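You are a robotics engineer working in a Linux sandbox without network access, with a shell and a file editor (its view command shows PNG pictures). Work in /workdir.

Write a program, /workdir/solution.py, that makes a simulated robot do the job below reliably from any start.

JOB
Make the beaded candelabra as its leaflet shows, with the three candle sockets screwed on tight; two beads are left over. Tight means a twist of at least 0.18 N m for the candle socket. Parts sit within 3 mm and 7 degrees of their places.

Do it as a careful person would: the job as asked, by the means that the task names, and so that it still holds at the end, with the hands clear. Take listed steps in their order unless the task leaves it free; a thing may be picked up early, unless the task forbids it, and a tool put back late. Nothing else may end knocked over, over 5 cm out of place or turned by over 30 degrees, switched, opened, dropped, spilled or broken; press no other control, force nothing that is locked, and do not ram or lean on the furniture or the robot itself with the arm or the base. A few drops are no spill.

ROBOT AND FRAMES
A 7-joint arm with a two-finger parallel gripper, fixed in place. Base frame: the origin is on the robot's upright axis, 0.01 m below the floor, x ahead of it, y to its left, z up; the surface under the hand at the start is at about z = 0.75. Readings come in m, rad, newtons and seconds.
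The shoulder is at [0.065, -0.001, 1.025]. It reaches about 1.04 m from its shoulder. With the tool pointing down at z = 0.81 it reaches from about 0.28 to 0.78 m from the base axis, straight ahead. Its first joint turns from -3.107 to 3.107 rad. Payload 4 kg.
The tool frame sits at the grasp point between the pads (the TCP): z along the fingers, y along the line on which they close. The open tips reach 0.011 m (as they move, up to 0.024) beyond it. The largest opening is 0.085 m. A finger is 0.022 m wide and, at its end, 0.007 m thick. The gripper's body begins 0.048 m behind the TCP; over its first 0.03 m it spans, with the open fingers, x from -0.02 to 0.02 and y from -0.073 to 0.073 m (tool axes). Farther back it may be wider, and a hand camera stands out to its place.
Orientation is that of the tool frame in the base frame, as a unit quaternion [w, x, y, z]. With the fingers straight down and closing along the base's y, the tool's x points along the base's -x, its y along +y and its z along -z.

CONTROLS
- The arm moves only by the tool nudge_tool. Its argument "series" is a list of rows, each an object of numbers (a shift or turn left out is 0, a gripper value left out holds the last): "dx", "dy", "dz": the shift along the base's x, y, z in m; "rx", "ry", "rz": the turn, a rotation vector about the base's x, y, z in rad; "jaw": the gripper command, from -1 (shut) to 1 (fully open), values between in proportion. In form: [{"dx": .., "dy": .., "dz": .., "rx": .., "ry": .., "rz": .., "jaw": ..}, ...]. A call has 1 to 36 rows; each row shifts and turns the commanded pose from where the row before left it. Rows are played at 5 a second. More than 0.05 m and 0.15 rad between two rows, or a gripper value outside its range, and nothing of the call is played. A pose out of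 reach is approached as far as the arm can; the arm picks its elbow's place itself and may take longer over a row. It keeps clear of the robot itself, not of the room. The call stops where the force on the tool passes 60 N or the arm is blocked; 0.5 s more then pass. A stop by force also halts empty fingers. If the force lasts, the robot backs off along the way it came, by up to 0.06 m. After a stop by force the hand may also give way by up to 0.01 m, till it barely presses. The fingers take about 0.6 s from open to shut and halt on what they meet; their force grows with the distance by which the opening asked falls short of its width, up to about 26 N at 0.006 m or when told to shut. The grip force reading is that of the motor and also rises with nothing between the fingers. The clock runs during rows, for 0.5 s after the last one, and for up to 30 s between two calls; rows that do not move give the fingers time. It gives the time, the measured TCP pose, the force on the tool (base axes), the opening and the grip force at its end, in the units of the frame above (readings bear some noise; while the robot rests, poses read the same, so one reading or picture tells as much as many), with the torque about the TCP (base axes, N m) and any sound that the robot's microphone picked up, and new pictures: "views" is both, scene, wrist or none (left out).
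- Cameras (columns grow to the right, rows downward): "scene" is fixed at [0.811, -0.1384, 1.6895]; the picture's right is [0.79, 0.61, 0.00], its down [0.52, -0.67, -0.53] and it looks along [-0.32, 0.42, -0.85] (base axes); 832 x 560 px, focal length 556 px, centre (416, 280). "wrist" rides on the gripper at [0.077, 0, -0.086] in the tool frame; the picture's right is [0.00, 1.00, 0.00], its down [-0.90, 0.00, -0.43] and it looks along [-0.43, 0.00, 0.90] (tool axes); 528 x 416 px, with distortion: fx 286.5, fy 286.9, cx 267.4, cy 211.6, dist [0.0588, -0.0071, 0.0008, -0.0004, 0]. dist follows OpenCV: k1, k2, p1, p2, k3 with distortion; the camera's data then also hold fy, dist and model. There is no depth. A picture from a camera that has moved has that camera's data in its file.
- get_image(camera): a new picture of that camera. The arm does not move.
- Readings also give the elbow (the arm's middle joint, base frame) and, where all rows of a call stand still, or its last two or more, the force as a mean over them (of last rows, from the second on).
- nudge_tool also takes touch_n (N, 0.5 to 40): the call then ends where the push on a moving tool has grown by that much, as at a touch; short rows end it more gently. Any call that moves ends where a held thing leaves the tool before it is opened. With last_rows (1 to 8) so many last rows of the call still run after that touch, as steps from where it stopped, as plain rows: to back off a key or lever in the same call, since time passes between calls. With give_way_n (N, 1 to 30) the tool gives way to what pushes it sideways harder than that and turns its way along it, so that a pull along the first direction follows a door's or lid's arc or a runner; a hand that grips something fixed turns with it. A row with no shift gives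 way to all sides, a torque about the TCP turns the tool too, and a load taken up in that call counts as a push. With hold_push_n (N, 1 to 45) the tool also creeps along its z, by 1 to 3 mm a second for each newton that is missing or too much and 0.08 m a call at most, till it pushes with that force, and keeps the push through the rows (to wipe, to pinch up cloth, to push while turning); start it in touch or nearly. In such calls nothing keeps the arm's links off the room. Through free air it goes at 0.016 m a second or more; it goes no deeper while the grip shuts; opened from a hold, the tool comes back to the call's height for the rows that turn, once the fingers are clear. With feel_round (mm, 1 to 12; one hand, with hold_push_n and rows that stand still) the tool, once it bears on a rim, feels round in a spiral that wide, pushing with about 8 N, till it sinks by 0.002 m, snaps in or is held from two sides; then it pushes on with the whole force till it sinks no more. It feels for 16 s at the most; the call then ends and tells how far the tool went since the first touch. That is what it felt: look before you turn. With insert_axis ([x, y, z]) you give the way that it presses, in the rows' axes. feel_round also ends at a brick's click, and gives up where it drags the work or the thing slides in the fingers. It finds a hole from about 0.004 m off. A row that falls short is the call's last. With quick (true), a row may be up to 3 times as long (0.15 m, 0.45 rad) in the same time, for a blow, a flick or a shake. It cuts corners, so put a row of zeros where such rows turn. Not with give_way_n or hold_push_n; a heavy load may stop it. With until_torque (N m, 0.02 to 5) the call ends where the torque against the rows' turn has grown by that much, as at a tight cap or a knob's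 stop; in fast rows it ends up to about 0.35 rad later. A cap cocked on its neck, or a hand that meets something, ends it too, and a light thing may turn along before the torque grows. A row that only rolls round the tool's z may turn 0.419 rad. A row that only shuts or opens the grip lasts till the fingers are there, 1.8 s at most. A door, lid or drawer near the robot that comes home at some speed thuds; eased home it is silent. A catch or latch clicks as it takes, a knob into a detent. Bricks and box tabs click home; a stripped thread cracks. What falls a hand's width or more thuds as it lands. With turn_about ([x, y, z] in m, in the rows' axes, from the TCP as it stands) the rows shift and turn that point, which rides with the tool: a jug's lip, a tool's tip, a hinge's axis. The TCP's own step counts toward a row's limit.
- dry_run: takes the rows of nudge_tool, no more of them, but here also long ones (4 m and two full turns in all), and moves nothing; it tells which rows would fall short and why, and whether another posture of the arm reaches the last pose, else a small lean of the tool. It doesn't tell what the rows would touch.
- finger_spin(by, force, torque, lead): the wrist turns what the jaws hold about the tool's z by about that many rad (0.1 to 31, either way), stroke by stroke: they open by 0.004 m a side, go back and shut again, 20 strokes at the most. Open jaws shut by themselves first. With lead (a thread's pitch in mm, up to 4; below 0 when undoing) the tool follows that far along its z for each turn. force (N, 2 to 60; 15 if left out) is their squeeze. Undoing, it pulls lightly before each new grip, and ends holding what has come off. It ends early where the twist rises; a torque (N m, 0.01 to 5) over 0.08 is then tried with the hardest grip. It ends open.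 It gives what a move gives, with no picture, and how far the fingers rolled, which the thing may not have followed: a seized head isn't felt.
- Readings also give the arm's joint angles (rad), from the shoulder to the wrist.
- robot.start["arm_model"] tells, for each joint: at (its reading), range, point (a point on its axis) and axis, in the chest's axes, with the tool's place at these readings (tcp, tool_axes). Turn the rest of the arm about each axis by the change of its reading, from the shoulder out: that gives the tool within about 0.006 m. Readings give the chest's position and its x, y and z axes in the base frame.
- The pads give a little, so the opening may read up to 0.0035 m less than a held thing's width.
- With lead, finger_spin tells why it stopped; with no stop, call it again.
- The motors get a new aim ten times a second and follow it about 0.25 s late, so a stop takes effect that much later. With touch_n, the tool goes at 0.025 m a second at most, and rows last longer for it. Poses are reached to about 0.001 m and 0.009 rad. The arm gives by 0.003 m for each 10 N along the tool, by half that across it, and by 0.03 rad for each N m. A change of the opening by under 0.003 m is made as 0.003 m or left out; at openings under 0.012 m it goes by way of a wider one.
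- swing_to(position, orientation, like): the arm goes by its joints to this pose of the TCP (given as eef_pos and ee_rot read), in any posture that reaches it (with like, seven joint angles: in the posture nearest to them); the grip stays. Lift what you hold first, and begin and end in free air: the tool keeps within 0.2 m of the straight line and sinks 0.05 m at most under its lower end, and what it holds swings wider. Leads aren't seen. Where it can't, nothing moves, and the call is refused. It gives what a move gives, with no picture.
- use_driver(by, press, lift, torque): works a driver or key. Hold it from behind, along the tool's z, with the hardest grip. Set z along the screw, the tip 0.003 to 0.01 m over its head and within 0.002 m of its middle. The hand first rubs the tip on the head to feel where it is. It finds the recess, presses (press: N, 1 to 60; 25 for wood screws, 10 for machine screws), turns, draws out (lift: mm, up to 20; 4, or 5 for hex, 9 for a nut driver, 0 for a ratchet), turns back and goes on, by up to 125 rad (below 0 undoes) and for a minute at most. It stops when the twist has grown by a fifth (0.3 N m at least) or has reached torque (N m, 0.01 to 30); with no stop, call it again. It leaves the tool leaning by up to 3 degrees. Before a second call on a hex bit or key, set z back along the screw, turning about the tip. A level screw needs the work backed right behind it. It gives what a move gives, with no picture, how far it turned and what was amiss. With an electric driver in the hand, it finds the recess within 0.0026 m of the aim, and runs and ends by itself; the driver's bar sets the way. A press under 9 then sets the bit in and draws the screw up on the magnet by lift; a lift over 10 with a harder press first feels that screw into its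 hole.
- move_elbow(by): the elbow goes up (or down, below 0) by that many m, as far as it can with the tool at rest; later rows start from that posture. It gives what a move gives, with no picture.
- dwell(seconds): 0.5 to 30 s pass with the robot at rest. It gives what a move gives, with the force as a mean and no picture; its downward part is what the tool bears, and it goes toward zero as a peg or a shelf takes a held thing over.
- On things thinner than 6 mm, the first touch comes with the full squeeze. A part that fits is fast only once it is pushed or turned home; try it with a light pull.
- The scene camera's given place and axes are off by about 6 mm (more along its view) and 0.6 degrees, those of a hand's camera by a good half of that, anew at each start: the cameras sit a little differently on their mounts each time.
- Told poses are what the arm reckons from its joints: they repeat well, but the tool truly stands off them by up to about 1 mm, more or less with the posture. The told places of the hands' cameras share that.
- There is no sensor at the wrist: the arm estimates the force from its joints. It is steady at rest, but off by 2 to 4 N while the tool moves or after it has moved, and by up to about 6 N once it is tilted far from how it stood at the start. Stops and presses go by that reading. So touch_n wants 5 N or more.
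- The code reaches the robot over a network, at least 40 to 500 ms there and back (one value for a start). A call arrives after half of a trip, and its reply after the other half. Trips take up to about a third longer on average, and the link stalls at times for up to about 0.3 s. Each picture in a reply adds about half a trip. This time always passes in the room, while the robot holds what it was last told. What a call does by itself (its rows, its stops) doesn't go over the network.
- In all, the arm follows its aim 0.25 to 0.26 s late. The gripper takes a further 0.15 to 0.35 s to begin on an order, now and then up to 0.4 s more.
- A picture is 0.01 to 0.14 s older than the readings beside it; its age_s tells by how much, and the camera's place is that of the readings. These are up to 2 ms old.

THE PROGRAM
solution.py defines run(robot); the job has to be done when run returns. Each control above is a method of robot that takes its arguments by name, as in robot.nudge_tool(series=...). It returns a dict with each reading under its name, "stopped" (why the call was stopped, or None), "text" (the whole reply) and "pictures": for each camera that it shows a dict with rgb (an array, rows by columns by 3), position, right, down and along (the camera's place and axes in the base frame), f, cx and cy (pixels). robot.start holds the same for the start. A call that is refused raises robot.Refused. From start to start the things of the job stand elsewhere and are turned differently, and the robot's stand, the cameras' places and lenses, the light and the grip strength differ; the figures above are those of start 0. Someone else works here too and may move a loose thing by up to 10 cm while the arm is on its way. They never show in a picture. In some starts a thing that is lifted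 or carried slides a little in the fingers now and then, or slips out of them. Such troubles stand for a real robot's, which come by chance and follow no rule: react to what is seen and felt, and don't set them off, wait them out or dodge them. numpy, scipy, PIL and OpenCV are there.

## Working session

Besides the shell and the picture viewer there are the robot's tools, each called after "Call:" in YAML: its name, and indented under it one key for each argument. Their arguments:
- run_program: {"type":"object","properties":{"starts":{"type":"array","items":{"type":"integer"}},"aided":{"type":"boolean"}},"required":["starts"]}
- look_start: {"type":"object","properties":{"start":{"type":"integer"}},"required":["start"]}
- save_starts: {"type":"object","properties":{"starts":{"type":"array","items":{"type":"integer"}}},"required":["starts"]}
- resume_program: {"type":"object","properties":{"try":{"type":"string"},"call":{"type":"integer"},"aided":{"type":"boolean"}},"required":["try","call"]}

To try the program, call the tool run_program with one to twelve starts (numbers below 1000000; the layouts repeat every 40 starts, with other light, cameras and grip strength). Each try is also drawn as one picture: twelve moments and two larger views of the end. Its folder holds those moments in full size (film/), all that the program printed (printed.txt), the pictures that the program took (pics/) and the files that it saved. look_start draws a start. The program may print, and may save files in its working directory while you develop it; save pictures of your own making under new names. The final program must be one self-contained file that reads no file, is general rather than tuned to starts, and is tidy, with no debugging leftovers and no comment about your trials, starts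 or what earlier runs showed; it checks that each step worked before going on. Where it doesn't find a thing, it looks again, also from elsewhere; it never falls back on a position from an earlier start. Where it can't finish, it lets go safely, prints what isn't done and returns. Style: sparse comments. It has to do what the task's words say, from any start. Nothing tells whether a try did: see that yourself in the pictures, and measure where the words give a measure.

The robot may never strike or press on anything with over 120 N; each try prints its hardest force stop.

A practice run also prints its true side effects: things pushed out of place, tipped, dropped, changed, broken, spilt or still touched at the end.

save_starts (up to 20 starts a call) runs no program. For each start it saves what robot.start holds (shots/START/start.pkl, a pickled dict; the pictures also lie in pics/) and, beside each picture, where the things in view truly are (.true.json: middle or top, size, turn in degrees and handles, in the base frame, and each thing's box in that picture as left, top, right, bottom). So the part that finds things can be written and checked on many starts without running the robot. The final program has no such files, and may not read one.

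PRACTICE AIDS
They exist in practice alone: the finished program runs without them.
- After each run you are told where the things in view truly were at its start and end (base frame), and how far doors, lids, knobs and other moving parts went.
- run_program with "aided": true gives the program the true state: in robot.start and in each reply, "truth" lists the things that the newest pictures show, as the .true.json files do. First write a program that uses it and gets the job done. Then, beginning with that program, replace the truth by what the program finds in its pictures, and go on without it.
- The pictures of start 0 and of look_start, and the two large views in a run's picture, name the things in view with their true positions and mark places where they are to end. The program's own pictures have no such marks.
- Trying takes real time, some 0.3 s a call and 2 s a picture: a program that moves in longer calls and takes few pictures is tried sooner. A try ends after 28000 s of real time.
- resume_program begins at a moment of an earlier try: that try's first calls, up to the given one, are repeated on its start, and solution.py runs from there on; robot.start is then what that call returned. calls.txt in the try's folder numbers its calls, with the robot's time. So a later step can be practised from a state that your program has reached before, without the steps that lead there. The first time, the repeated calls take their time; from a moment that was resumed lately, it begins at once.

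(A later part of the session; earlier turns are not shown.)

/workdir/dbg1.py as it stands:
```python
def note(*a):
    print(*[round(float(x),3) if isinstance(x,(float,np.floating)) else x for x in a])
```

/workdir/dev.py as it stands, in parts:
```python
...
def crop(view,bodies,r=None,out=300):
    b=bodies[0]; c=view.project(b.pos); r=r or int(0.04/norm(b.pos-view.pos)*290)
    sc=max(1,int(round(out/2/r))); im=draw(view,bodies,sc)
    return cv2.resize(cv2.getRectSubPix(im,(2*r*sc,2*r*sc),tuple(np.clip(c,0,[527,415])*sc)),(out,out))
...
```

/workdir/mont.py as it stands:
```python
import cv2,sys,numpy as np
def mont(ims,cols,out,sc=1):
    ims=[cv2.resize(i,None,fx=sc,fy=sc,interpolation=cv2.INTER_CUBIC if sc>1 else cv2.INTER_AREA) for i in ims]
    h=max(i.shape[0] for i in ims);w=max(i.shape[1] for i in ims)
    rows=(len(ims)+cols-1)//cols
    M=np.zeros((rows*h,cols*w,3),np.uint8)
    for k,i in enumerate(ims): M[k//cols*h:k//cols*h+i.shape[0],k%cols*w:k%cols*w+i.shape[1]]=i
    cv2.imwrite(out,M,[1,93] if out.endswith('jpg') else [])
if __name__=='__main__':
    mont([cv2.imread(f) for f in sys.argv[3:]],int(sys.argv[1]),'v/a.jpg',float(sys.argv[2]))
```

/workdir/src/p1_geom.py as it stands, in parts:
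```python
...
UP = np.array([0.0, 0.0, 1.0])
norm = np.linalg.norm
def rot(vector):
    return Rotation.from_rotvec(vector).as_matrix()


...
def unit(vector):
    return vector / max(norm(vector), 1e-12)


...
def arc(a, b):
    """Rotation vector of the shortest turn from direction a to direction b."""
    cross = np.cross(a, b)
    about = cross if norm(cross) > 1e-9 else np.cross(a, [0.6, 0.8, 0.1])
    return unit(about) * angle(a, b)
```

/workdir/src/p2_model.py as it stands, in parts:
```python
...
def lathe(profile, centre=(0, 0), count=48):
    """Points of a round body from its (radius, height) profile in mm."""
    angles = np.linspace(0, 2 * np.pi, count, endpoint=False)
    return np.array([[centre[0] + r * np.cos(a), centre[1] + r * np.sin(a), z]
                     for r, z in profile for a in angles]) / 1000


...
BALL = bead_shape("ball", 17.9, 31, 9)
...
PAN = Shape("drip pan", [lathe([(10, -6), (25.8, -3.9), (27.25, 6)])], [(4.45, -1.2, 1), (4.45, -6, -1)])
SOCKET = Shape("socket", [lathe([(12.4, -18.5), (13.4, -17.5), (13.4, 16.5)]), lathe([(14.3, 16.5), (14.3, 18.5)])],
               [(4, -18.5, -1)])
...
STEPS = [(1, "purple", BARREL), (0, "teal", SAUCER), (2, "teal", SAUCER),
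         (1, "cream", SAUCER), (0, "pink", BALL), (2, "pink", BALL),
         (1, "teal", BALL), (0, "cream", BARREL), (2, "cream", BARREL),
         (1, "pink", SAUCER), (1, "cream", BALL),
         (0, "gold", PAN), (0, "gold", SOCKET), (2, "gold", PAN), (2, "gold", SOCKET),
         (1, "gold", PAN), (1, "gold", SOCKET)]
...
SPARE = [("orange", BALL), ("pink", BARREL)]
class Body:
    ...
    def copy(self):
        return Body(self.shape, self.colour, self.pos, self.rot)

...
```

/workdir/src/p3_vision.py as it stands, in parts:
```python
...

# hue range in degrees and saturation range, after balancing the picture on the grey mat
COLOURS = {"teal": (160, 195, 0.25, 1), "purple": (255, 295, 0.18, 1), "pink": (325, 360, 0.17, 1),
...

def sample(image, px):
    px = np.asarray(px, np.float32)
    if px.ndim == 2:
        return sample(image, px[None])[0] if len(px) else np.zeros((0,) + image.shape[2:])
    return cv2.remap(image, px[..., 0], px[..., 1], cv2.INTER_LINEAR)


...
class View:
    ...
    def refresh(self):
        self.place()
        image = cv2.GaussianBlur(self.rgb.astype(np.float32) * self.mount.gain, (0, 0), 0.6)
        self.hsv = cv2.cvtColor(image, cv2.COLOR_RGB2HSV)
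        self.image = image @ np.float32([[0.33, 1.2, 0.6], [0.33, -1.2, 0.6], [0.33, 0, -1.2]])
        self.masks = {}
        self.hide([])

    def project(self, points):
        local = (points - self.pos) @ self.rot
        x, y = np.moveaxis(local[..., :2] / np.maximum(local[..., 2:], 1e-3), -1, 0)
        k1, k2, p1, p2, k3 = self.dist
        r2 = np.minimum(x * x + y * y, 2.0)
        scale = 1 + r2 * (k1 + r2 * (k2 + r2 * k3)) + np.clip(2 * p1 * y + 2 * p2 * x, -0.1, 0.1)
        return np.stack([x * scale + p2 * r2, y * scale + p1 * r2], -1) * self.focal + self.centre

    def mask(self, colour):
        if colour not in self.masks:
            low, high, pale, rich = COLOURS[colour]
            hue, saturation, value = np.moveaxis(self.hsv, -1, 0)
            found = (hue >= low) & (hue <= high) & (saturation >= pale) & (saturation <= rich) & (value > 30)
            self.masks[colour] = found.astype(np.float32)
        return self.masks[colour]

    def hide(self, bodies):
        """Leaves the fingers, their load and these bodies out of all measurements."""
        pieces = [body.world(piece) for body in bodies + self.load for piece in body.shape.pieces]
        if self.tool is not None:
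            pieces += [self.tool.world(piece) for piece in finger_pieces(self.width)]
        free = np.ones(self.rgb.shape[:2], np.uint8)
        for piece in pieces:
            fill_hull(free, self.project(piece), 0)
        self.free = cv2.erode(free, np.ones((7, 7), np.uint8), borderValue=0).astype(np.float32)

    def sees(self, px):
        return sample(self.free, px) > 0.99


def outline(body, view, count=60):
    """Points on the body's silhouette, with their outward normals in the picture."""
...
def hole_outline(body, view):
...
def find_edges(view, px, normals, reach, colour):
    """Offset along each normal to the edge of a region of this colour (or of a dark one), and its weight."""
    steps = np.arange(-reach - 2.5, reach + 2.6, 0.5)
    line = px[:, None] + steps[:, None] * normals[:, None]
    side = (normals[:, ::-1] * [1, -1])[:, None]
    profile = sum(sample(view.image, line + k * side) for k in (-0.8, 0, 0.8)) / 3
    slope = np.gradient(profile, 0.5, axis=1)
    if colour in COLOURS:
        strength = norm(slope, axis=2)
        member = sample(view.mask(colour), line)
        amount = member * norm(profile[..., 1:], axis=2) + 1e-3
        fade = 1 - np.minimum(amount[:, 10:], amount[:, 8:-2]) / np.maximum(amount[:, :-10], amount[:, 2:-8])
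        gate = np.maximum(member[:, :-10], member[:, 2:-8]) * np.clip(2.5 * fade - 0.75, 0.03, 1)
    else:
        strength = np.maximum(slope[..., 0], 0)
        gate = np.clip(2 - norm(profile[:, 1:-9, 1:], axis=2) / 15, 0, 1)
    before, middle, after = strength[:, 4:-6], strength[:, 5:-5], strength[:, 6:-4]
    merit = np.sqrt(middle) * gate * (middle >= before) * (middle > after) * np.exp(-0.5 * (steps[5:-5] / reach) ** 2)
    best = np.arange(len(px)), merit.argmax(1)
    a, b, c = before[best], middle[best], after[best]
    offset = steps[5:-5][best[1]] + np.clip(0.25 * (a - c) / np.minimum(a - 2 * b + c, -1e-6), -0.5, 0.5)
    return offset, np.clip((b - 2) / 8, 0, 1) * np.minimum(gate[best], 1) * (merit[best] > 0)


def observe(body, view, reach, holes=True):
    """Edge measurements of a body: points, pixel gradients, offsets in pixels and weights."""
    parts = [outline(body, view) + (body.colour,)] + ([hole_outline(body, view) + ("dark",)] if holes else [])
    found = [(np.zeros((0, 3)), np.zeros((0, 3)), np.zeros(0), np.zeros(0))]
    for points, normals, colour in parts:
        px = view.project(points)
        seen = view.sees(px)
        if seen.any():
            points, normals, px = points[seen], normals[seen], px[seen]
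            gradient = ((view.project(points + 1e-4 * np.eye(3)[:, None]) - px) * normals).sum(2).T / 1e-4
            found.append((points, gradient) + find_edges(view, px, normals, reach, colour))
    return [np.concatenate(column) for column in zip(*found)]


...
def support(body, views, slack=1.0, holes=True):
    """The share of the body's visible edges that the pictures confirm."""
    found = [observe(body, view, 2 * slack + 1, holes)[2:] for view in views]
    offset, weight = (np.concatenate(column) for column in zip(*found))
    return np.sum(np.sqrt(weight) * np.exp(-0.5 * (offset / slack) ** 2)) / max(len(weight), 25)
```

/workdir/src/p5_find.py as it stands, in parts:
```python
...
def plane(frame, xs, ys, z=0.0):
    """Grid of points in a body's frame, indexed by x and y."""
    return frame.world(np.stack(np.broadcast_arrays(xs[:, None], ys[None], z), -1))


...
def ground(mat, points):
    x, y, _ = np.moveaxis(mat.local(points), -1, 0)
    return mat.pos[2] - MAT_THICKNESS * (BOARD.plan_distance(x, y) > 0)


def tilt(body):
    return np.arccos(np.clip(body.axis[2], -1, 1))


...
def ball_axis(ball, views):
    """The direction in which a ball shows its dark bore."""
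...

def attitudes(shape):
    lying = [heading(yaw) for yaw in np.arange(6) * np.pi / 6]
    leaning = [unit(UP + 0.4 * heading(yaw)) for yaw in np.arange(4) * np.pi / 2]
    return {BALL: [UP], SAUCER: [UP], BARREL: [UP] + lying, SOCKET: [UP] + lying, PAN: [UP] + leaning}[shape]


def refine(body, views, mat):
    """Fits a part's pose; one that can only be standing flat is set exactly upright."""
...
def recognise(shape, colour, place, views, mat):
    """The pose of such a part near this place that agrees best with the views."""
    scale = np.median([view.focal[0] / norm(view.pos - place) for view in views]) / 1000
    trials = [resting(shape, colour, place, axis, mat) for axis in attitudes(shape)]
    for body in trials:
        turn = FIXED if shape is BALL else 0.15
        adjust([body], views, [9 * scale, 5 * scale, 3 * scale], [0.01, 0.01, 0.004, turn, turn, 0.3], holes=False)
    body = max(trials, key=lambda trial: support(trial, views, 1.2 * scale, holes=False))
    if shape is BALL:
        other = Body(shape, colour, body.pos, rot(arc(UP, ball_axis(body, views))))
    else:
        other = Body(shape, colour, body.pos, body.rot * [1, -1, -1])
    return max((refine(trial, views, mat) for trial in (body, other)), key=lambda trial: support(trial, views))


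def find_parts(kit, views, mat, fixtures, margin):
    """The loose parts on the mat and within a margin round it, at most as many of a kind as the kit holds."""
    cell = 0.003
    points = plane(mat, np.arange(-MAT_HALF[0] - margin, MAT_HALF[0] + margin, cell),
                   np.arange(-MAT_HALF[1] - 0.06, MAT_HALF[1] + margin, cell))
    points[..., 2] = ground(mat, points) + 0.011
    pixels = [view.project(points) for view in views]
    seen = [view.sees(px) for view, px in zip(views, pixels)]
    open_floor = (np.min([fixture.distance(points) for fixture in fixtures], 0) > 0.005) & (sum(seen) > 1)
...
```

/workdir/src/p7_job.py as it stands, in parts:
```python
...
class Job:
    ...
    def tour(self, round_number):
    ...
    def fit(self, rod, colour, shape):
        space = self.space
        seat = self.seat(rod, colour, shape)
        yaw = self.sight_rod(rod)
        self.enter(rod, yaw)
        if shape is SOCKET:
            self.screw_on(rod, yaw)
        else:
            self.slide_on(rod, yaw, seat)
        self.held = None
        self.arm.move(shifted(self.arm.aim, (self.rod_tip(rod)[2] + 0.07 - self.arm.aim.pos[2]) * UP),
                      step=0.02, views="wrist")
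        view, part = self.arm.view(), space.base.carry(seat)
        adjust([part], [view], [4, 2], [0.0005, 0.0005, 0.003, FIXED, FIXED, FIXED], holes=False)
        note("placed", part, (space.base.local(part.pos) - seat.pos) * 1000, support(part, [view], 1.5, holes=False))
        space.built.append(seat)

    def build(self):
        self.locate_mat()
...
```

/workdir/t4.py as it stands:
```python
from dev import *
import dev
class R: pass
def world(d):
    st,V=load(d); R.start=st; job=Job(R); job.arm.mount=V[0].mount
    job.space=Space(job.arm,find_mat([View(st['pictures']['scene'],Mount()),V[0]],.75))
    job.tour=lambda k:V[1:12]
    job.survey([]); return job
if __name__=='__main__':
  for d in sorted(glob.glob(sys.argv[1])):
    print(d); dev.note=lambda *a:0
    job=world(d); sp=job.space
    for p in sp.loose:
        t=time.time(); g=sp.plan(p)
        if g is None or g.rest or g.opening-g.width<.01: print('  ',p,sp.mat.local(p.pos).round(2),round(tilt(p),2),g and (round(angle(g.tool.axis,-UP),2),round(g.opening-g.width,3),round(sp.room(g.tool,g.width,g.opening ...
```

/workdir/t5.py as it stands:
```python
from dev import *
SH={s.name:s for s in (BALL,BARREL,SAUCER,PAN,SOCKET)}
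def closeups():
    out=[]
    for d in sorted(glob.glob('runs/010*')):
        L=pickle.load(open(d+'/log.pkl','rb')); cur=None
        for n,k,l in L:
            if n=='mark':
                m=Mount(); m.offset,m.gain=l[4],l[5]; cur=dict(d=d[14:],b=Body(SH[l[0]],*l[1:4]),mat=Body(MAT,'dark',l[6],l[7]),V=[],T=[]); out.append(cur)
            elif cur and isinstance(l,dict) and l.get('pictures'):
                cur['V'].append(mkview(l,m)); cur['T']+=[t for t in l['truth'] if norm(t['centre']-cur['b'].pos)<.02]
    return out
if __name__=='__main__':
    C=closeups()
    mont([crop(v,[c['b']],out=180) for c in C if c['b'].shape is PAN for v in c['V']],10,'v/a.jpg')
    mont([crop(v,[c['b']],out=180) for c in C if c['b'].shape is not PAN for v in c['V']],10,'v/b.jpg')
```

View /workdir/v/a.jpg

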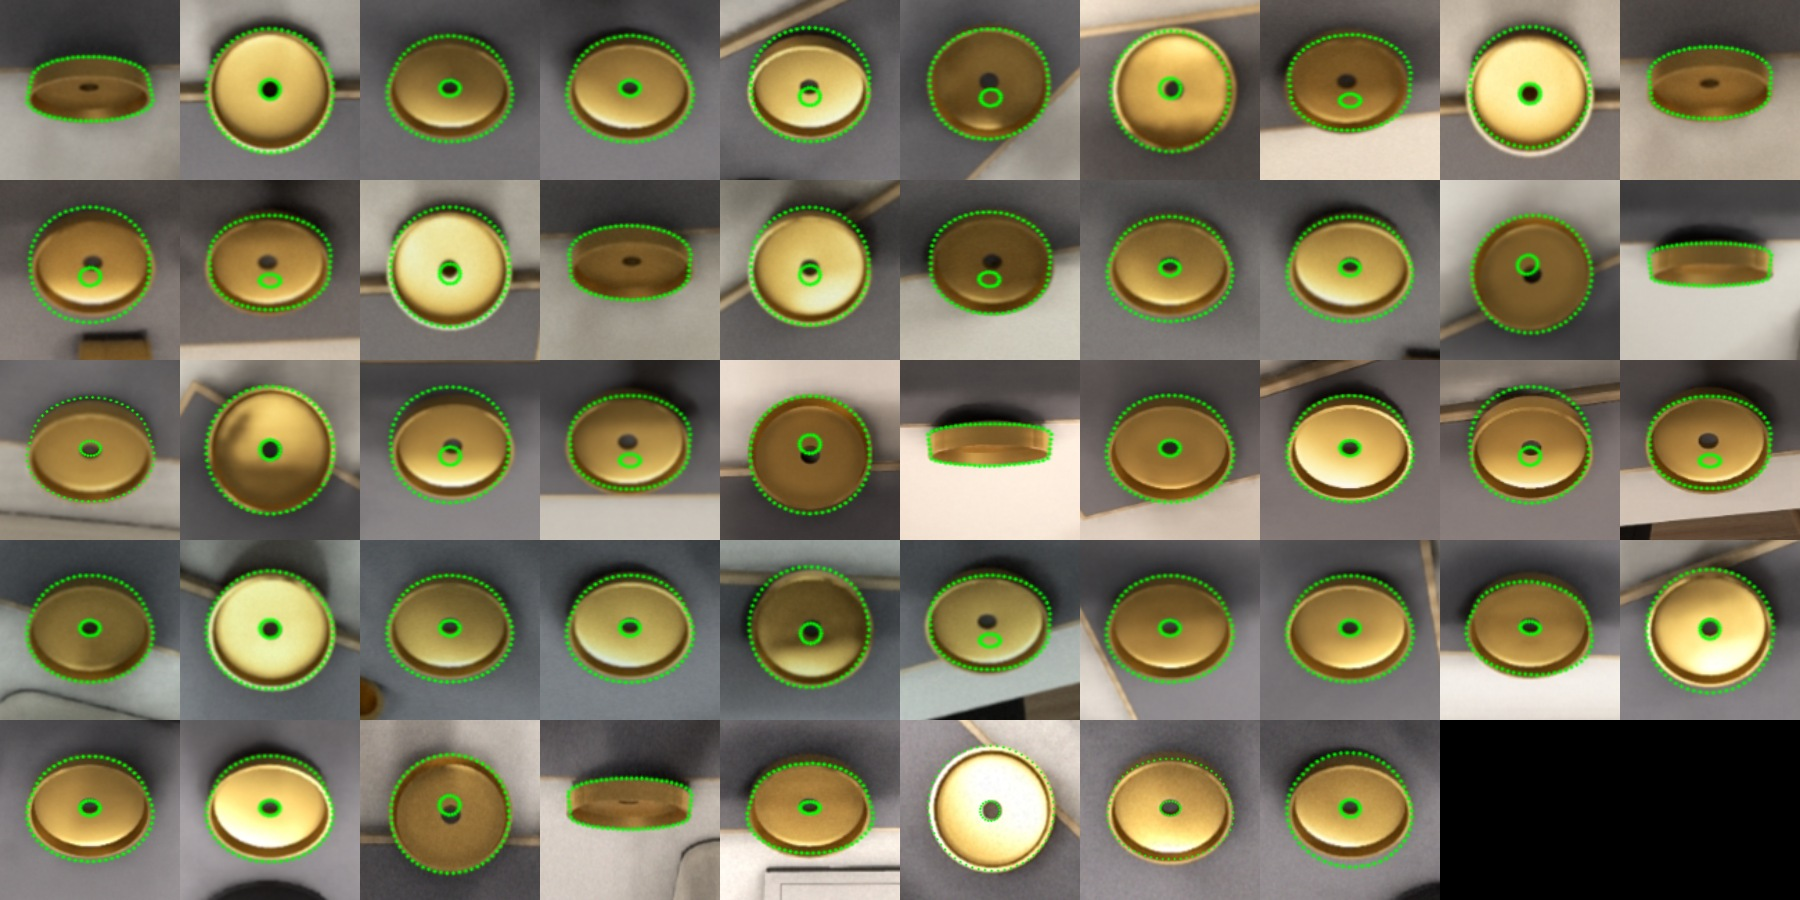

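View /workdir/v/b.jpg

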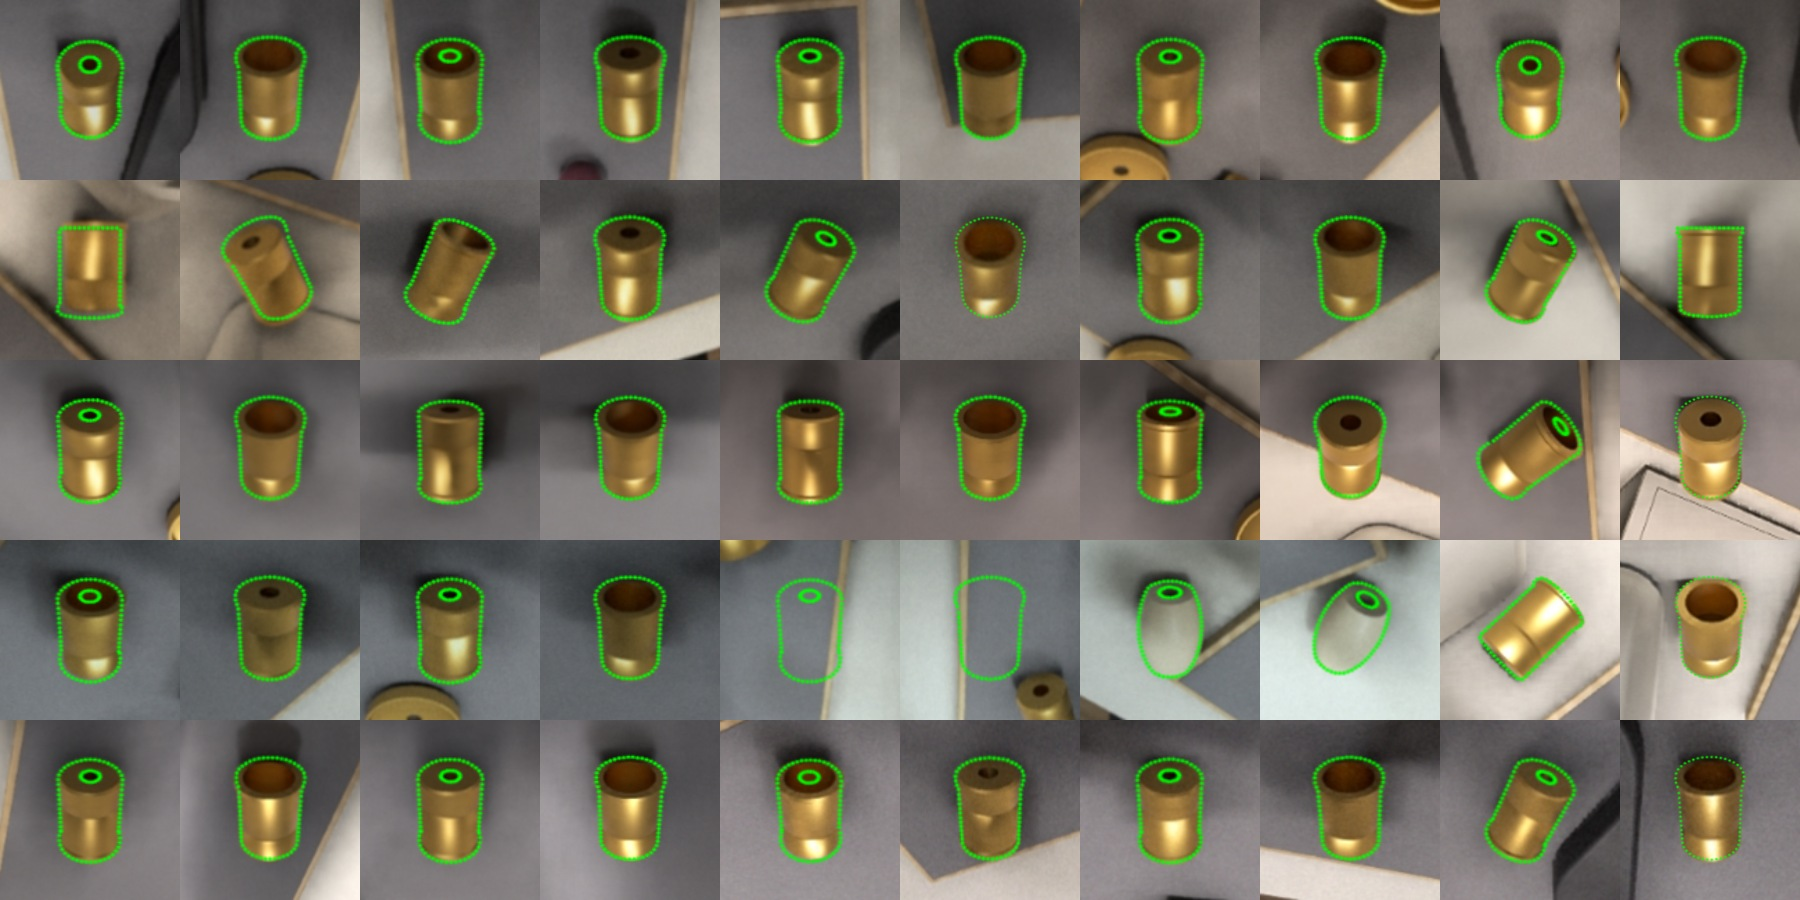

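```bash
cd /workdir && python3 - <<'EOF'
s=open('src/p3_vision.py').read()
s=s.replace('''        member = sample(view.mask(colour), line)
        amount = member * norm(profile[..., 1:], axis=2) + 1e-3
        fade = 1 - np.minimum(amount[:, 10:], amount[:, 8:-2]) / np.maximum(amount[:, :-10], amount[:, 2:-8])
        gate = np.maximum(member[:, :-10], member[:, 2:-8]) * np.clip(2.5 * fade - 0.75, 0.03, 1)
''','''        tint = sum(sample(view.tint(colour), line + k * side) for k in (-0.8, 0.8)) / 2
        inside, outside = np.maximum(tint[:, :-10], tint[:, 2:-8]), np.minimum(tint[:, 10:], tint[:, 8:-2])
        gate = np.clip(2 * (inside - outside), 0.03 * inside, 1)
''')
s=s[:s.index("# hue range in")]+'''# hue range in degrees, and the saturations over which a colour sets in, once the mat is balanced to grey
COLOURS = {"teal": (155, 200, 0.2, 0.55), "purple": (255, 295, 0.14, 0.38), "pink": (320, 360, 0.14, 0.36),
           "orange": (15, 35, 0.4, 0.7), "gold": (24, 66, 0.26, 0.5), "cream": (30, 70, 0.06, 0.14)}
'''+s[s.index("\n\ndef sample"):]
s=s[:s.index("    def mask(self")]+'''    def tint(self, colour):
        """How surely each pixel has this colour, from 0 to 1."""
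        if colour not in self.tints:
            low, high, pale, rich = COLOURS[colour]
            hue, saturation, value = np.moveaxis(self.hsv, -1, 0)
            if colour == "gold":
                saturation = saturation * np.where(self.rgb[..., :2].max(2) > 240, 2.5, 1)
            if colour == "cream":
                saturation = np.minimum(saturation, 0.42 - saturation)
            tint = np.clip((saturation - pale) / (rich - pale), 0, 1) * (hue >= low) * (hue <= high) * (value > 18)
            self.tints[colour] = tint.astype(np.float32)
        return self.tints[colour]

'''+s[s.index("    def hide(self"):]
s=s.replace("self.masks","self.tints")
open('src/p3_vision.py','w').write(s)
s=open('src/p5_find.py').read()
s=s.replace("view.mask(colour)","view.tint(colour)")
s=s.replace('''def attitudes(shape):''','''def hollowness(socket, views):
    """How much the socket's top looks like its cup, whose inside is redder than its rim."""
    total, count = 0.0, 0.05
    points = socket.world(lathe([(7, 18.5), (12, 18.5)], count=16))
    for view in views:
        px, facing = view.project(points), unit(view.pos - points[0]) @ socket.axis - 0.3
        if facing > 0 and view.sees(px).all():
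            red, green, _ = sample(view.rgb, px).T + 8.0
            inner, rim = np.median(np.log(red / green).reshape(2, -1), 1)
            total, count = total + facing * (inner - rim - 0.1), count + facing
    return total / count


def flipped(body):
    return Body(body.shape, body.colour, body.pos, body.rot * [1, -1, -1])


def attitudes(shape):''')
s=s[:s.index("    if shape is BALL:\n        other")]+'''    if shape is SOCKET:
        return refine(max(body, flipped(body), key=lambda trial: hollowness(trial, views)), views, mat)
    if shape is BALL:
        other = Body(shape, colour, body.pos, rot(arc(UP, ball_axis(body, views))))
    elif shape is PAN:
        other = flipped(body)
    else:
        return refine(body, views, mat)
    margin = support(refine(other, views, mat), views) - support(refine(body, views, mat), views)
    return other if margin > 0.08 else body


'''+s[s.index("def find_parts"):]
open('src/p5_find.py','w').write(s)
EOF
cat > t6.py <<'EOF'
from t5 import *
C=closeups()
for c in C:
    b=c['b']; c['f']=f=recognise(b.shape,b.colour,b.pos+[.002,-.002,0],c['V'],c['mat']); T=c['T'][0] if c['T'] else None
    if b.shape is SOCKET: print(c['d'],'S',[round(support(f,[v]),2) for v in c['V']],round(hollowness(f,c['V']),2),round(hollowness(flipped(f),c['V']),2),end='; ')
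for c in C:
    f=c['f']; T=c['T'][0] if c['T'] else None
    if f.shape is not SOCKET: print(c['d'],f,[round(support(f,[v]),2) for v in c['V']],round(support(refine(flipped(f),c['V'],c['mat']),c['V']),2),round(np.degrees(tilt(f))),T and (T['tilt'],((f.pos-T['centre'])*1000).round(1)))
mont([crop(v,[c['f']],out=150) for c in C if c['b'].shape is PAN for v in c['V']],12,'v/a.jpg')
EOF
python3 t6.py
cat > t7.py <<'EOF'
from t4 import *
for d in sorted(glob.glob('runs/009*')[:]+glob.glob('runs/010*')):
    if d in('runs/009_start32','runs/010_start26','runs/010_start31'): continue
    N=[]; dev.note=lambda *a:N.append(a)
    job=world(d); print(d,len(job.space.loose),[(str(a[1]),round(a[2],2),a[3].round(2),round(tilt(a[1]),1)) for a in N if a[0]=='   ' and (a[2]<.6 or a[4][2]<-.5)])
EOF
python3 t7.py
```

```text
12 S [0.73, 0.93] 0.21 -0.08; 12 S [0.88, 0.87] 0.24 -0.07; 12 S [0.83, 0.81] 0.22 -0.07; 14 S [0.69, 0.83] 0.23 -0.06; 14 S [0.72, 0.89] 0.16 -0.09; 14 S [0.95, 0.72] 0.0 -0.07; 23 S [0.94, 0.9] 0.02 -0.09; 23 S [0.82, 0.87] 0.23 -0.06; 23 S [0.85, 0.8] 0.18 -0.08; 29 S [0.76, 0.96] 0.0 -0.06; 29 S [0.86, 0.87] 0.23 -0.08; 29 S [0.87, 0.86] 0.25 -0.02; 30 S [0.96, 0.96] 0.23 -0.03; 30 S [0.88, 0.74] 0.13 -0.09; 30 S [0.94, 0.77] 0.18 -0.08; 32 S [0.82, 0.85] 0.24 -0.07; 32 S [0.96, 0.88] 0.28 -0.09; 32 S [0.15, 0.19] -0.09 -0.09; 34 S [0.93, 0.96] 0.25 0.0; 34 S [0.86, 0.76] 0.2 -0.07; 34 S [0.73, 0.84] 0.21 -0.06; 5 S [0.87, 0.69] 0.23 -0.07; 5 S [0.93, 0.9] 0.25 -0.07; 5 S [0.76, 0.94] 0.21 -0.05; 12 gold drip pan [0.88, 0.82] 0.7 28 (27, array([-0.3,  0.5, -0.3]))
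12 gold drip pan [0.86, 0.75] 0.51 0 (0, array([-0.5,  0.6, -0.7]))
12 gold drip pan [0.71, 0.81] 0.51 0 (0, array([-0.9,  0.6, -1.2]))
14 gold drip pan [0.8, 0.77] 0.58 0 (0, array([ 0.6, -0. , -1.7]))
14 gold drip pan [0.45, 0.92] 0.43 156 (22, array([ 1.2, -2.1,  1.7]))
14 gold drip pan [0.71, 0.7] 0.48 0 (0, array([ 0.3, -0.1, -0.8]))
23 gold drip pan [0.42, 0.69] 0.43 158 (21, array([-0.4, -2.3,  1.3]))
23 gold drip pan [0.37, 0.79] 0.47 0 (0, array([ 0.7, -0.2, -3.1]))
23 gold drip pan [0.78, 0.68] 0.49 0 (0, array([-0.1, -0.2, -1.2]))
29 gold drip pan [0.74, 0.84] 0.64 26 (25, array([ 0.1, -0.7,  0.4]))
29 gold drip pan [0.58, 0.95] 0.63 0 (0, array([ 0.2,  0.3, -1.1]))
29 gold drip pan [0.76, 0.72] 0.45 0 (0, array([ 0.8,  0.1, -0.6]))
30 gold drip pan [0.8, 0.81] 0.62 27 (26, array([-0.1, -0.1,  0.1]))
30 gold drip pan [0.79, 0.74] 0.48 0 (0, array([0.2, 0.3, 0.3]))
30 gold drip pan [0.67, 0.8] 0.52 0 (0, array([ 0.1, -0.3,  0. ]))
32 cream barrel [0.67, 0.79] 0.74 85 (94, array([ 0.3, -0.2,  0.8]))
32 gold drip pan [0.73, 0.47] 0.49 0 (0, array([ 1.3,  0.1, -2.1]))
32 gold drip pan [0.81, 0.78] 0.48 0 (0, array([ 0.2,  0.4, -0.1]))
32 gold drip pan [0.71, 0.75] 0.49 0 (0, array([-0.1, -0.6, -1.8]))
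34 gold drip pan [0.77, 0.77] 0.51 0 (0, array([-0.8,  0.9, -0.7]))
34 gold drip pan [0.8, 0.55] 0.52 0 (0, array([ 0.3,  0.2, -1.8]))
34 gold drip pan [0.79, 0.62] 0.51 0 (0, array([-0.9,  0.2, -0.8]))
5 gold drip pan [0.93, 0.89] 0.62 24 (22, array([-0.5,  0.2,  0.4]))
5 gold drip pan [0.73, 0.47] 0.61 0 (0, array([ 1.5,  0.7, -2.5]))
5 gold drip pan [0.78, 0.74] 0.51 0 (0, array([-0.7,  0.9,  0.2]))
runs/009_start0 18 [('teal ball', 0.6, array([-0.26,  0.12,  0.02]), 0.0), ('gold drip pan', 0.57, array([ 0.21, -0.08,  0.01]), 0.3), ('gold drip pan', 0.56, array([0.06, 0.14, 0.  ]), 0.0)]
runs/009_start16 19 [('gold drip pan', 0.6, array([ 0.01, -0.12,  0.01]), 0.0), ('gold drip pan', 0.57, array([ 0.33, -0.14,  0.01]), 0.0), ('teal ball', 0.54, array([-0.26,  0.12,  0.02]), 0.0)]
runs/010_start12 19 [('gold drip pan', 0.54, array([0.17, 0.13, 0.01]), 0.0), ('teal ball', 0.52, array([-0.26,  0.11,  0.02]), 0.0)]
runs/010_start14 19 [('pink ball', 0.59, array([-0.33,  0.12,  0.02]), 0.0), ('teal saucer', 0.59, array([-0.26, -0.04,  0.01]), 0.0), ('pink ball', 0.59, array([-0.18,  0.12,  0.02]), 0.0), ('gold socket', 0.59, array([0.4 , 0.06, 0.01]), 1.5), ('orange ball', 0.58, array([-0.18, -0.04,  0.02]), 0.0), ('teal saucer', 0.57, array([-0.35,  0.05,  0.01]), 0.0), ('gold drip pan', 0.55, array([ 0.38, -0.08,  0.  ]), 0.4), ('pink barrel', 0.55, array([-0.09, -0.11,  0.02]), 0.0), ('gold drip pan', 0.53, array([0.29, 0.13, 0.01]), 0.0), ('gold drip pan', 0.52, array([ 0.08, -0.1 ,  0.01]), 0.0), ('teal ball', 0.47, array([-0.26,  0.11,  0.02]), 0.0)]
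runs/010_start23 19 [('gold drip pan', 0.59, array([0.27, 0.16, 0.  ]), 0.0), ('gold drip pan', 0.58, array([ 0.23, -0.03,  0.01]), 0.0), ('teal ball', 0.5, array([-0.26,  0.12,  0.01]), 0.0)]
runs/010_start29 19 [('gold drip pan', 0.58, array([ 0.07, -0.12,  0.01]), 0.2), ('teal ball', 0.53, array([-0.26,  0.12,  0.02]), 0.0), ('cream barrel', 0.37, array([ 0.38, -0.08,  0.01]), 1.6)]
runs/010_start30 19 []
runs/010_start32 18 [('gold drip pan', 0.58, array([0.22, 0.03, 0.01]), 0.0), ('teal ball', 0.52, array([-0.26,  0.12,  0.02]), 0.0)]
runs/010_start34 19 [('gold drip pan', 0.59, array([0.19, 0.14, 0.01]), 0.2), ('teal ball', 0.56, array([-0.26,  0.12,  0.02]), 0.0)]
runs/010_start5 19 [('teal ball', 0.54, array([-0.26,  0.12,  0.02]), 0.0)]
```

```bash
cd /workdir && cat >> dev.py <<'EOF'
def ecrop(v,b,reach=3,out=260,txt=None):
    c=v.project(b.pos); r=int(1.45*max(b.shape.radius,.018)/((b.pos-v.pos)@v.rot[:,2])*290)+2; sc=out/(2*r)
    M=np.array([[sc,0,out/2-sc*c[0]],[0,sc,out/2-sc*c[1]]]); im=cv2.warpAffine(v.rgb[...,::-1].copy(),M,(out,out),flags=cv2.INTER_CUBIC)
    for (P,N),col in ((outline(b,v),b.colour),(hole_outline(b,v),'dark')):
        px=v.project(P); ok=v.sees(px)
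        if not ok.any(): continue
        o,w=find_edges(v,px[ok],N[ok],reach,col)
        for p,n,oo,ww in zip(px[ok],N[ok],o,w):
            cv2.circle(im,tuple((M@np.r_[p,1]).round().astype(int).tolist()),1,(255,0,0),-1)
            cv2.circle(im,tuple((M@np.r_[p+oo*n,1]).round().astype(int).tolist()),1,(0,int(255*ww),int(255*(1-ww))),-1)
    cv2.putText(im,txt or '%.2f'%support(b,[v]),(2,14),0,.5,(255,255,255)); return im
EOF
cat > t8.py <<'EOF'
from t4 import *
from t5 import closeups
dev.note=lambda *a:0
import t4
d='runs/010_start14'; job=world(d); V=job.tour(0)
ims=[]
for b in [p for p in job.space.loose if str(p)=='teal ball']+[p for p in job.space.loose if p.shape is PAN][-1:]:
    ims+=[ecrop(v,b) for v in V if v.sees(v.project(b.pos[None]))[0]][:7]
ims+=[ims[0]*0]*(14-len(ims))
C=[c for c in closeups() if c['b'].shape is PAN]
for i in (7,15,22,4,6,19,10):
    c=C[i]; f=recognise(PAN,'gold',c['b'].pos,c['V'],c['mat']); ims+=[ecrop(v,f) for v in c['V']]
mont(ims,7,'v/a.jpg')
EOF
python3 t8.py
```

```text
(no output)
```

View /workdir/v/a.jpg

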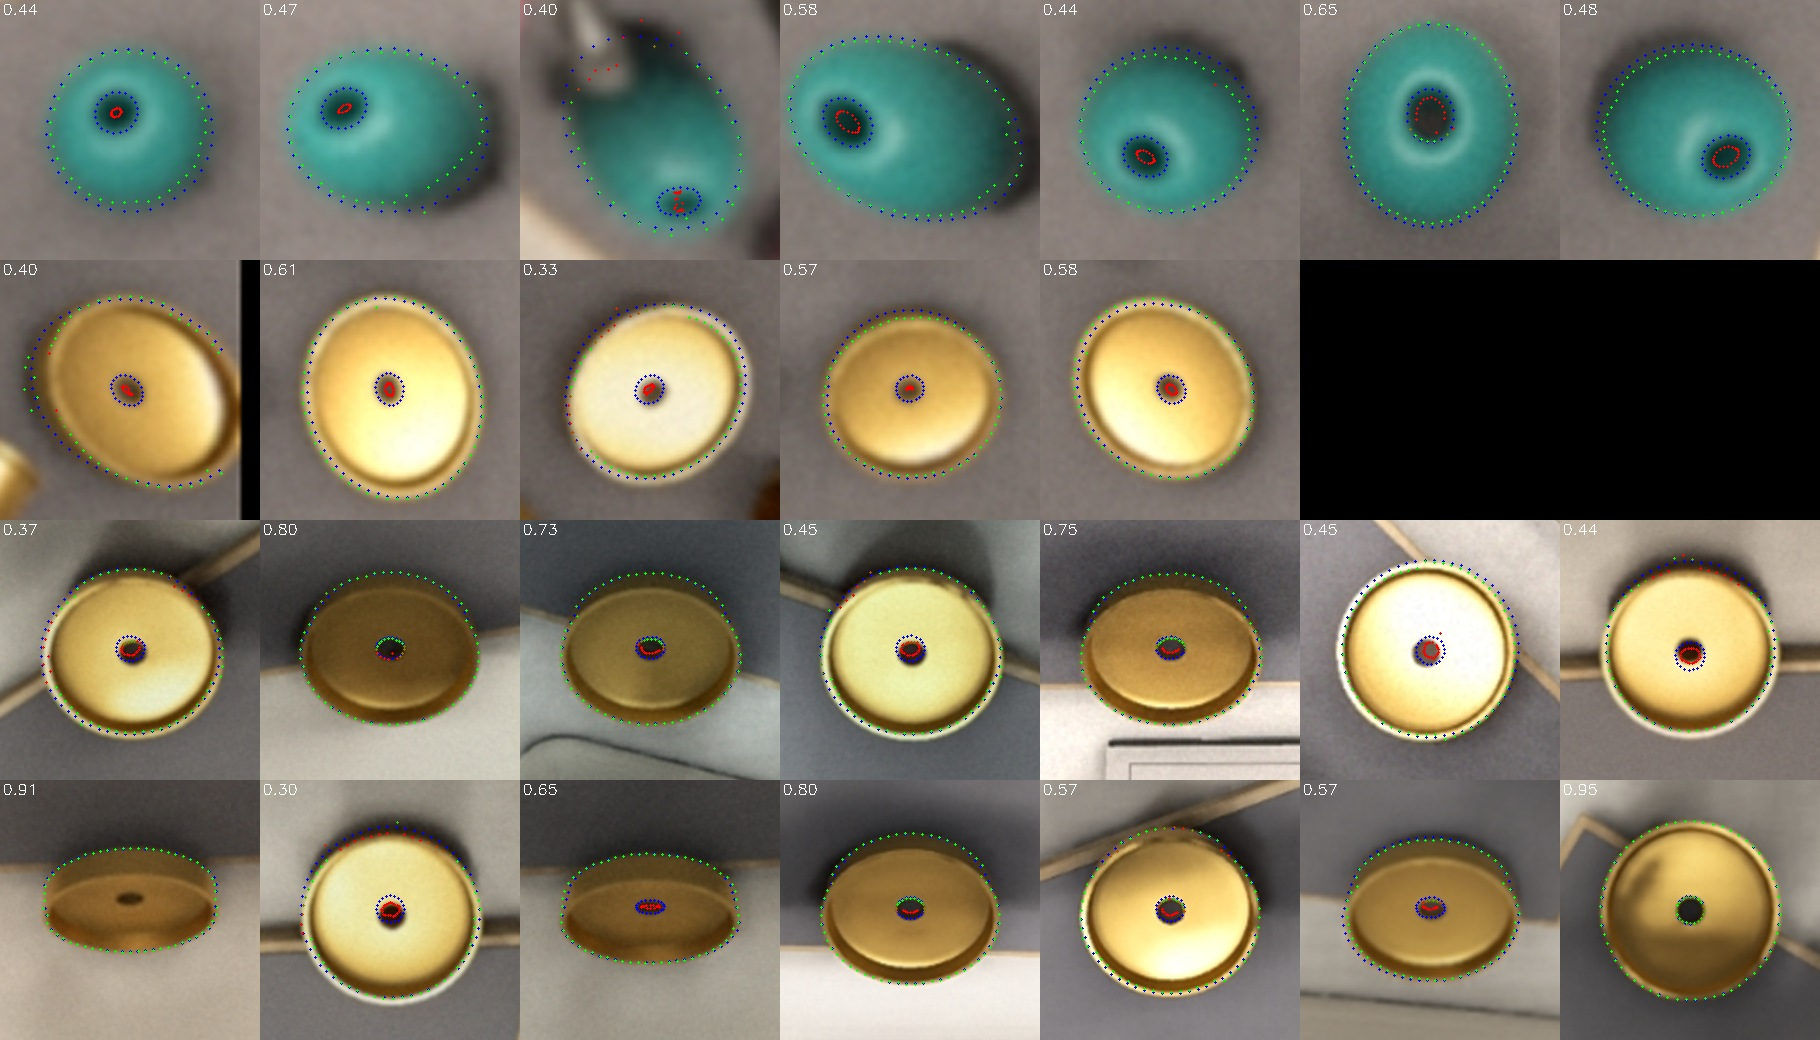

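```bash
cd /workdir && python3 - <<'EOF'
s=open('src/p3_vision.py').read()
s=s.replace('''            if colour == "gold":
                saturation = saturation * np.where(self.rgb[..., :2].max(2) > 240, 2.5, 1)
''','''            if colour == "gleam":
                saturation = saturation * np.interp(self.rgb.max(2), (130, 210), (1, 3))
''').replace('''"cream": (30, 70, 0.06, 0.14)}''','''"gleam": (24, 75, 0.24, 0.46),
           "cream": (30, 70, 0.06, 0.14)}''')
s=s.replace('''        tint = sum(sample(view.tint(colour), line + k * side) for k in (-0.8, 0.8)) / 2
''','''        tints = view.tint("gleam" if colour == "gold" else colour)
        tint = (sample(tints, line + 0.8 * side) + sample(tints, line - 0.8 * side)) / 2
''')
s=s.replace("gate = np.clip(2 - norm(profile[:, 1:-9, 1:], axis=2) / 15, 0, 1)","gate = np.clip(2 - norm(profile[:, 1:-9, 1:], axis=2) / 15, colour == \"hole\", 1)").replace('hole_outline(body, view) + ("dark",)','hole_outline(body, view) + ("hole",)')
open('src/p3_vision.py','w').write(s)
s=open('t7.py').read()
s=s.replace("len(job.space.loose),","[c+' '+s.name for c,s in Counter([x[1:] for x in STEPS]+SPARE)-Counter((p.colour,p.shape) for p in job.space.loose)],")
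open('t7.py','w').write(s)
EOF
python3 t6.py | sed 's/gold drip//; s/array//g'; python3 t7.py
```

```text
12 S [0.97, 0.94] 0.21 -0.08; 12 S [0.85, 0.93] 0.23 -0.07; 12 S [0.96, 0.8] 0.22 -0.08; 14 S [0.91, 0.82] 0.24 -0.07; 14 S [0.96, 0.88] 0.16 -0.08; 14 S [0.96, 0.96] 0.0 -0.06; 23 S [0.94, 0.93] 0.02 -0.08; 23 S [0.91, 0.88] 0.22 -0.06; 23 S [0.9, 0.83] 0.21 -0.07; 29 S [0.98, 0.96] 0.0 -0.05; 29 S [0.95, 0.87] 0.22 -0.08; 29 S [0.88, 0.86] 0.25 -0.02; 30 S [0.95, 0.96] 0.24 -0.03; 30 S [0.86, 0.94] 0.12 -0.09; 30 S [0.93, 0.91] 0.19 -0.08; 32 S [0.82, 0.94] 0.22 -0.08; 32 S [0.97, 0.89] 0.28 -0.09; 32 S [0.26, 0.19] -0.08 -0.09; 34 S [0.94, 0.96] 0.25 0.0; 34 S [0.96, 0.77] 0.2 -0.08; 34 S [0.95, 0.8] 0.21 -0.07; 5 S [0.87, 0.9] 0.22 -0.08; 5 S [0.98, 0.88] 0.25 -0.08; 5 S [0.96, 0.94] 0.21 -0.05; 12  pan [0.89, 0.92] 0.51 28 (27, ([-0.3,  0.5, -0.3]))
12  pan [0.91, 0.84] 0.5 0 (0, ([-0.5,  0.6, -0.7]))
12  pan [0.89, 0.83] 0.46 0 (0, ([-1. ,  0.6, -0.9]))
14  pan [0.91, 0.87] 0.52 0 (0, ([ 0.6, -0. , -1.7]))
14  pan [0.39, 0.86] 0.62 23 (22, ([ 0.9, -1.5, -1.7]))
14  pan [0.88, 0.83] 0.45 0 (0, ([ 0.3, -0.1, -0.7]))
23  pan [0.38, 0.88] 0.57 22 (21, ([-0.2, -1.7, -2.1]))
23  pan [0.8, 0.87] 0.58 0 (0, ([-0.7, -0.2, -1.6]))
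23  pan [0.9, 0.83] 0.41 0 (0, ([-0. , -0.2, -1.2]))
29  pan [0.82, 0.84] 0.64 26 (25, ([ 0.1, -0.7,  0.3]))
29  pan [0.74, 0.97] 0.5 0 (0, ([ 0.2,  0.3, -0.7]))
29  pan [0.91, 0.85] 0.42 0 (0, ([ 0.8,  0. , -0.5]))
30  pan [0.89, 0.79] 0.6 27 (26, ([-0.1, -0. , -0.2]))
30  pan [0.89, 0.89] 0.42 0 (0, ([0.2, 0.3, 0.4]))
30  pan [0.81, 0.9] 0.52 0 (0, ([ 0.2, -0.3,  0.2]))
32 cream barrel [0.68, 0.79] 0.74 85 (94, ([ 0.3, -0.2,  0.8]))
32  pan [0.82, 0.79] 0.59 0 (0, ([ 0.1,  0.3, -0.6]))
32  pan [0.91, 0.89] 0.44 0 (0, ([ 0.2,  0.4, -0.2]))
32  pan [0.79, 0.82] 0.6 0 (0, ([ 0.5, -0. , -0.3]))
34  pan [0.87, 0.91] 0.46 0 (0, ([-0.8,  0.9, -0.7]))
34  pan [0.88, 0.84] 0.57 0 (0, ([-0.3,  0.4, -1. ]))
34  pan [0.92, 0.85] 0.5 0 (0, ([-0.8,  0.4, -0.6]))
5  pan [0.97, 0.89] 0.67 24 (22, ([-0.5,  0.2,  0.4]))
5  pan [0.82, 0.94] 0.65 0 (0, ([ 0. , -0.1, -0.2]))
5  pan [0.92, 0.9] 0.48 0 (0, ([-0.7,  1. ,  0.2]))
runs/009_start0 ['cream barrel'] []
runs/009_start16 [] []
runs/010_start12 [] []
runs/010_start14 [] []
runs/010_start23 [] []
runs/010_start29 [] [('cream barrel', 0.37, array([ 0.38, -0.08,  0.01]), 1.6)]
runs/010_start30 [] []
runs/010_start32 ['cream barrel'] []
runs/010_start34 [] []
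runs/010_start5 [] []
```

```bash
cd /workdir && cat > t8.py <<'EOF'
from t4 import *
dev.note=lambda *a:0
ims=[]
for d in ('runs/009_start0','runs/010_start32','runs/009_start16'):
    job=world(d); V=job.tour(0); mat=job.space.mat
    P=plane(mat,np.arange(-.49,-.1,.003),np.arange(-.22,.1,.003)); P[...,2]=ground(mat,P)+.011
    seen=[v.sees(v.project(P)) for v in V]
    for f,k in ((lambda v:v.tint('cream'),255),(lambda v:np.ascontiguousarray(v.hsv[...,1]),1000)):
        sh=sum(sample(f(v),v.project(P))*s for v,s in zip(V,seen))/np.maximum(sum(seen),1)
        ims.append(cv2.resize(cv2.applyColorMap(np.clip(sh*k,0,255).astype('u1'),cv2.COLORMAP_TURBO),None,fx=2.5,fy=2.5))
    ims.append(cv2.resize(cv2.applyColorMap((sum(seen)*36).astype('u1'),cv2.COLORMAP_TURBO),None,fx=2.5,fy=2.5))
    for i in (0,7,8,9): ims.append(cv2.resize(sample(V[i].rgb,V[i].project(P))[...,::-1],None,fx=2.5,fy=2.5))
mont(ims,7,'v/a.jpg',.9)
EOF
python3 t8.py
```

```text
(no output)
```

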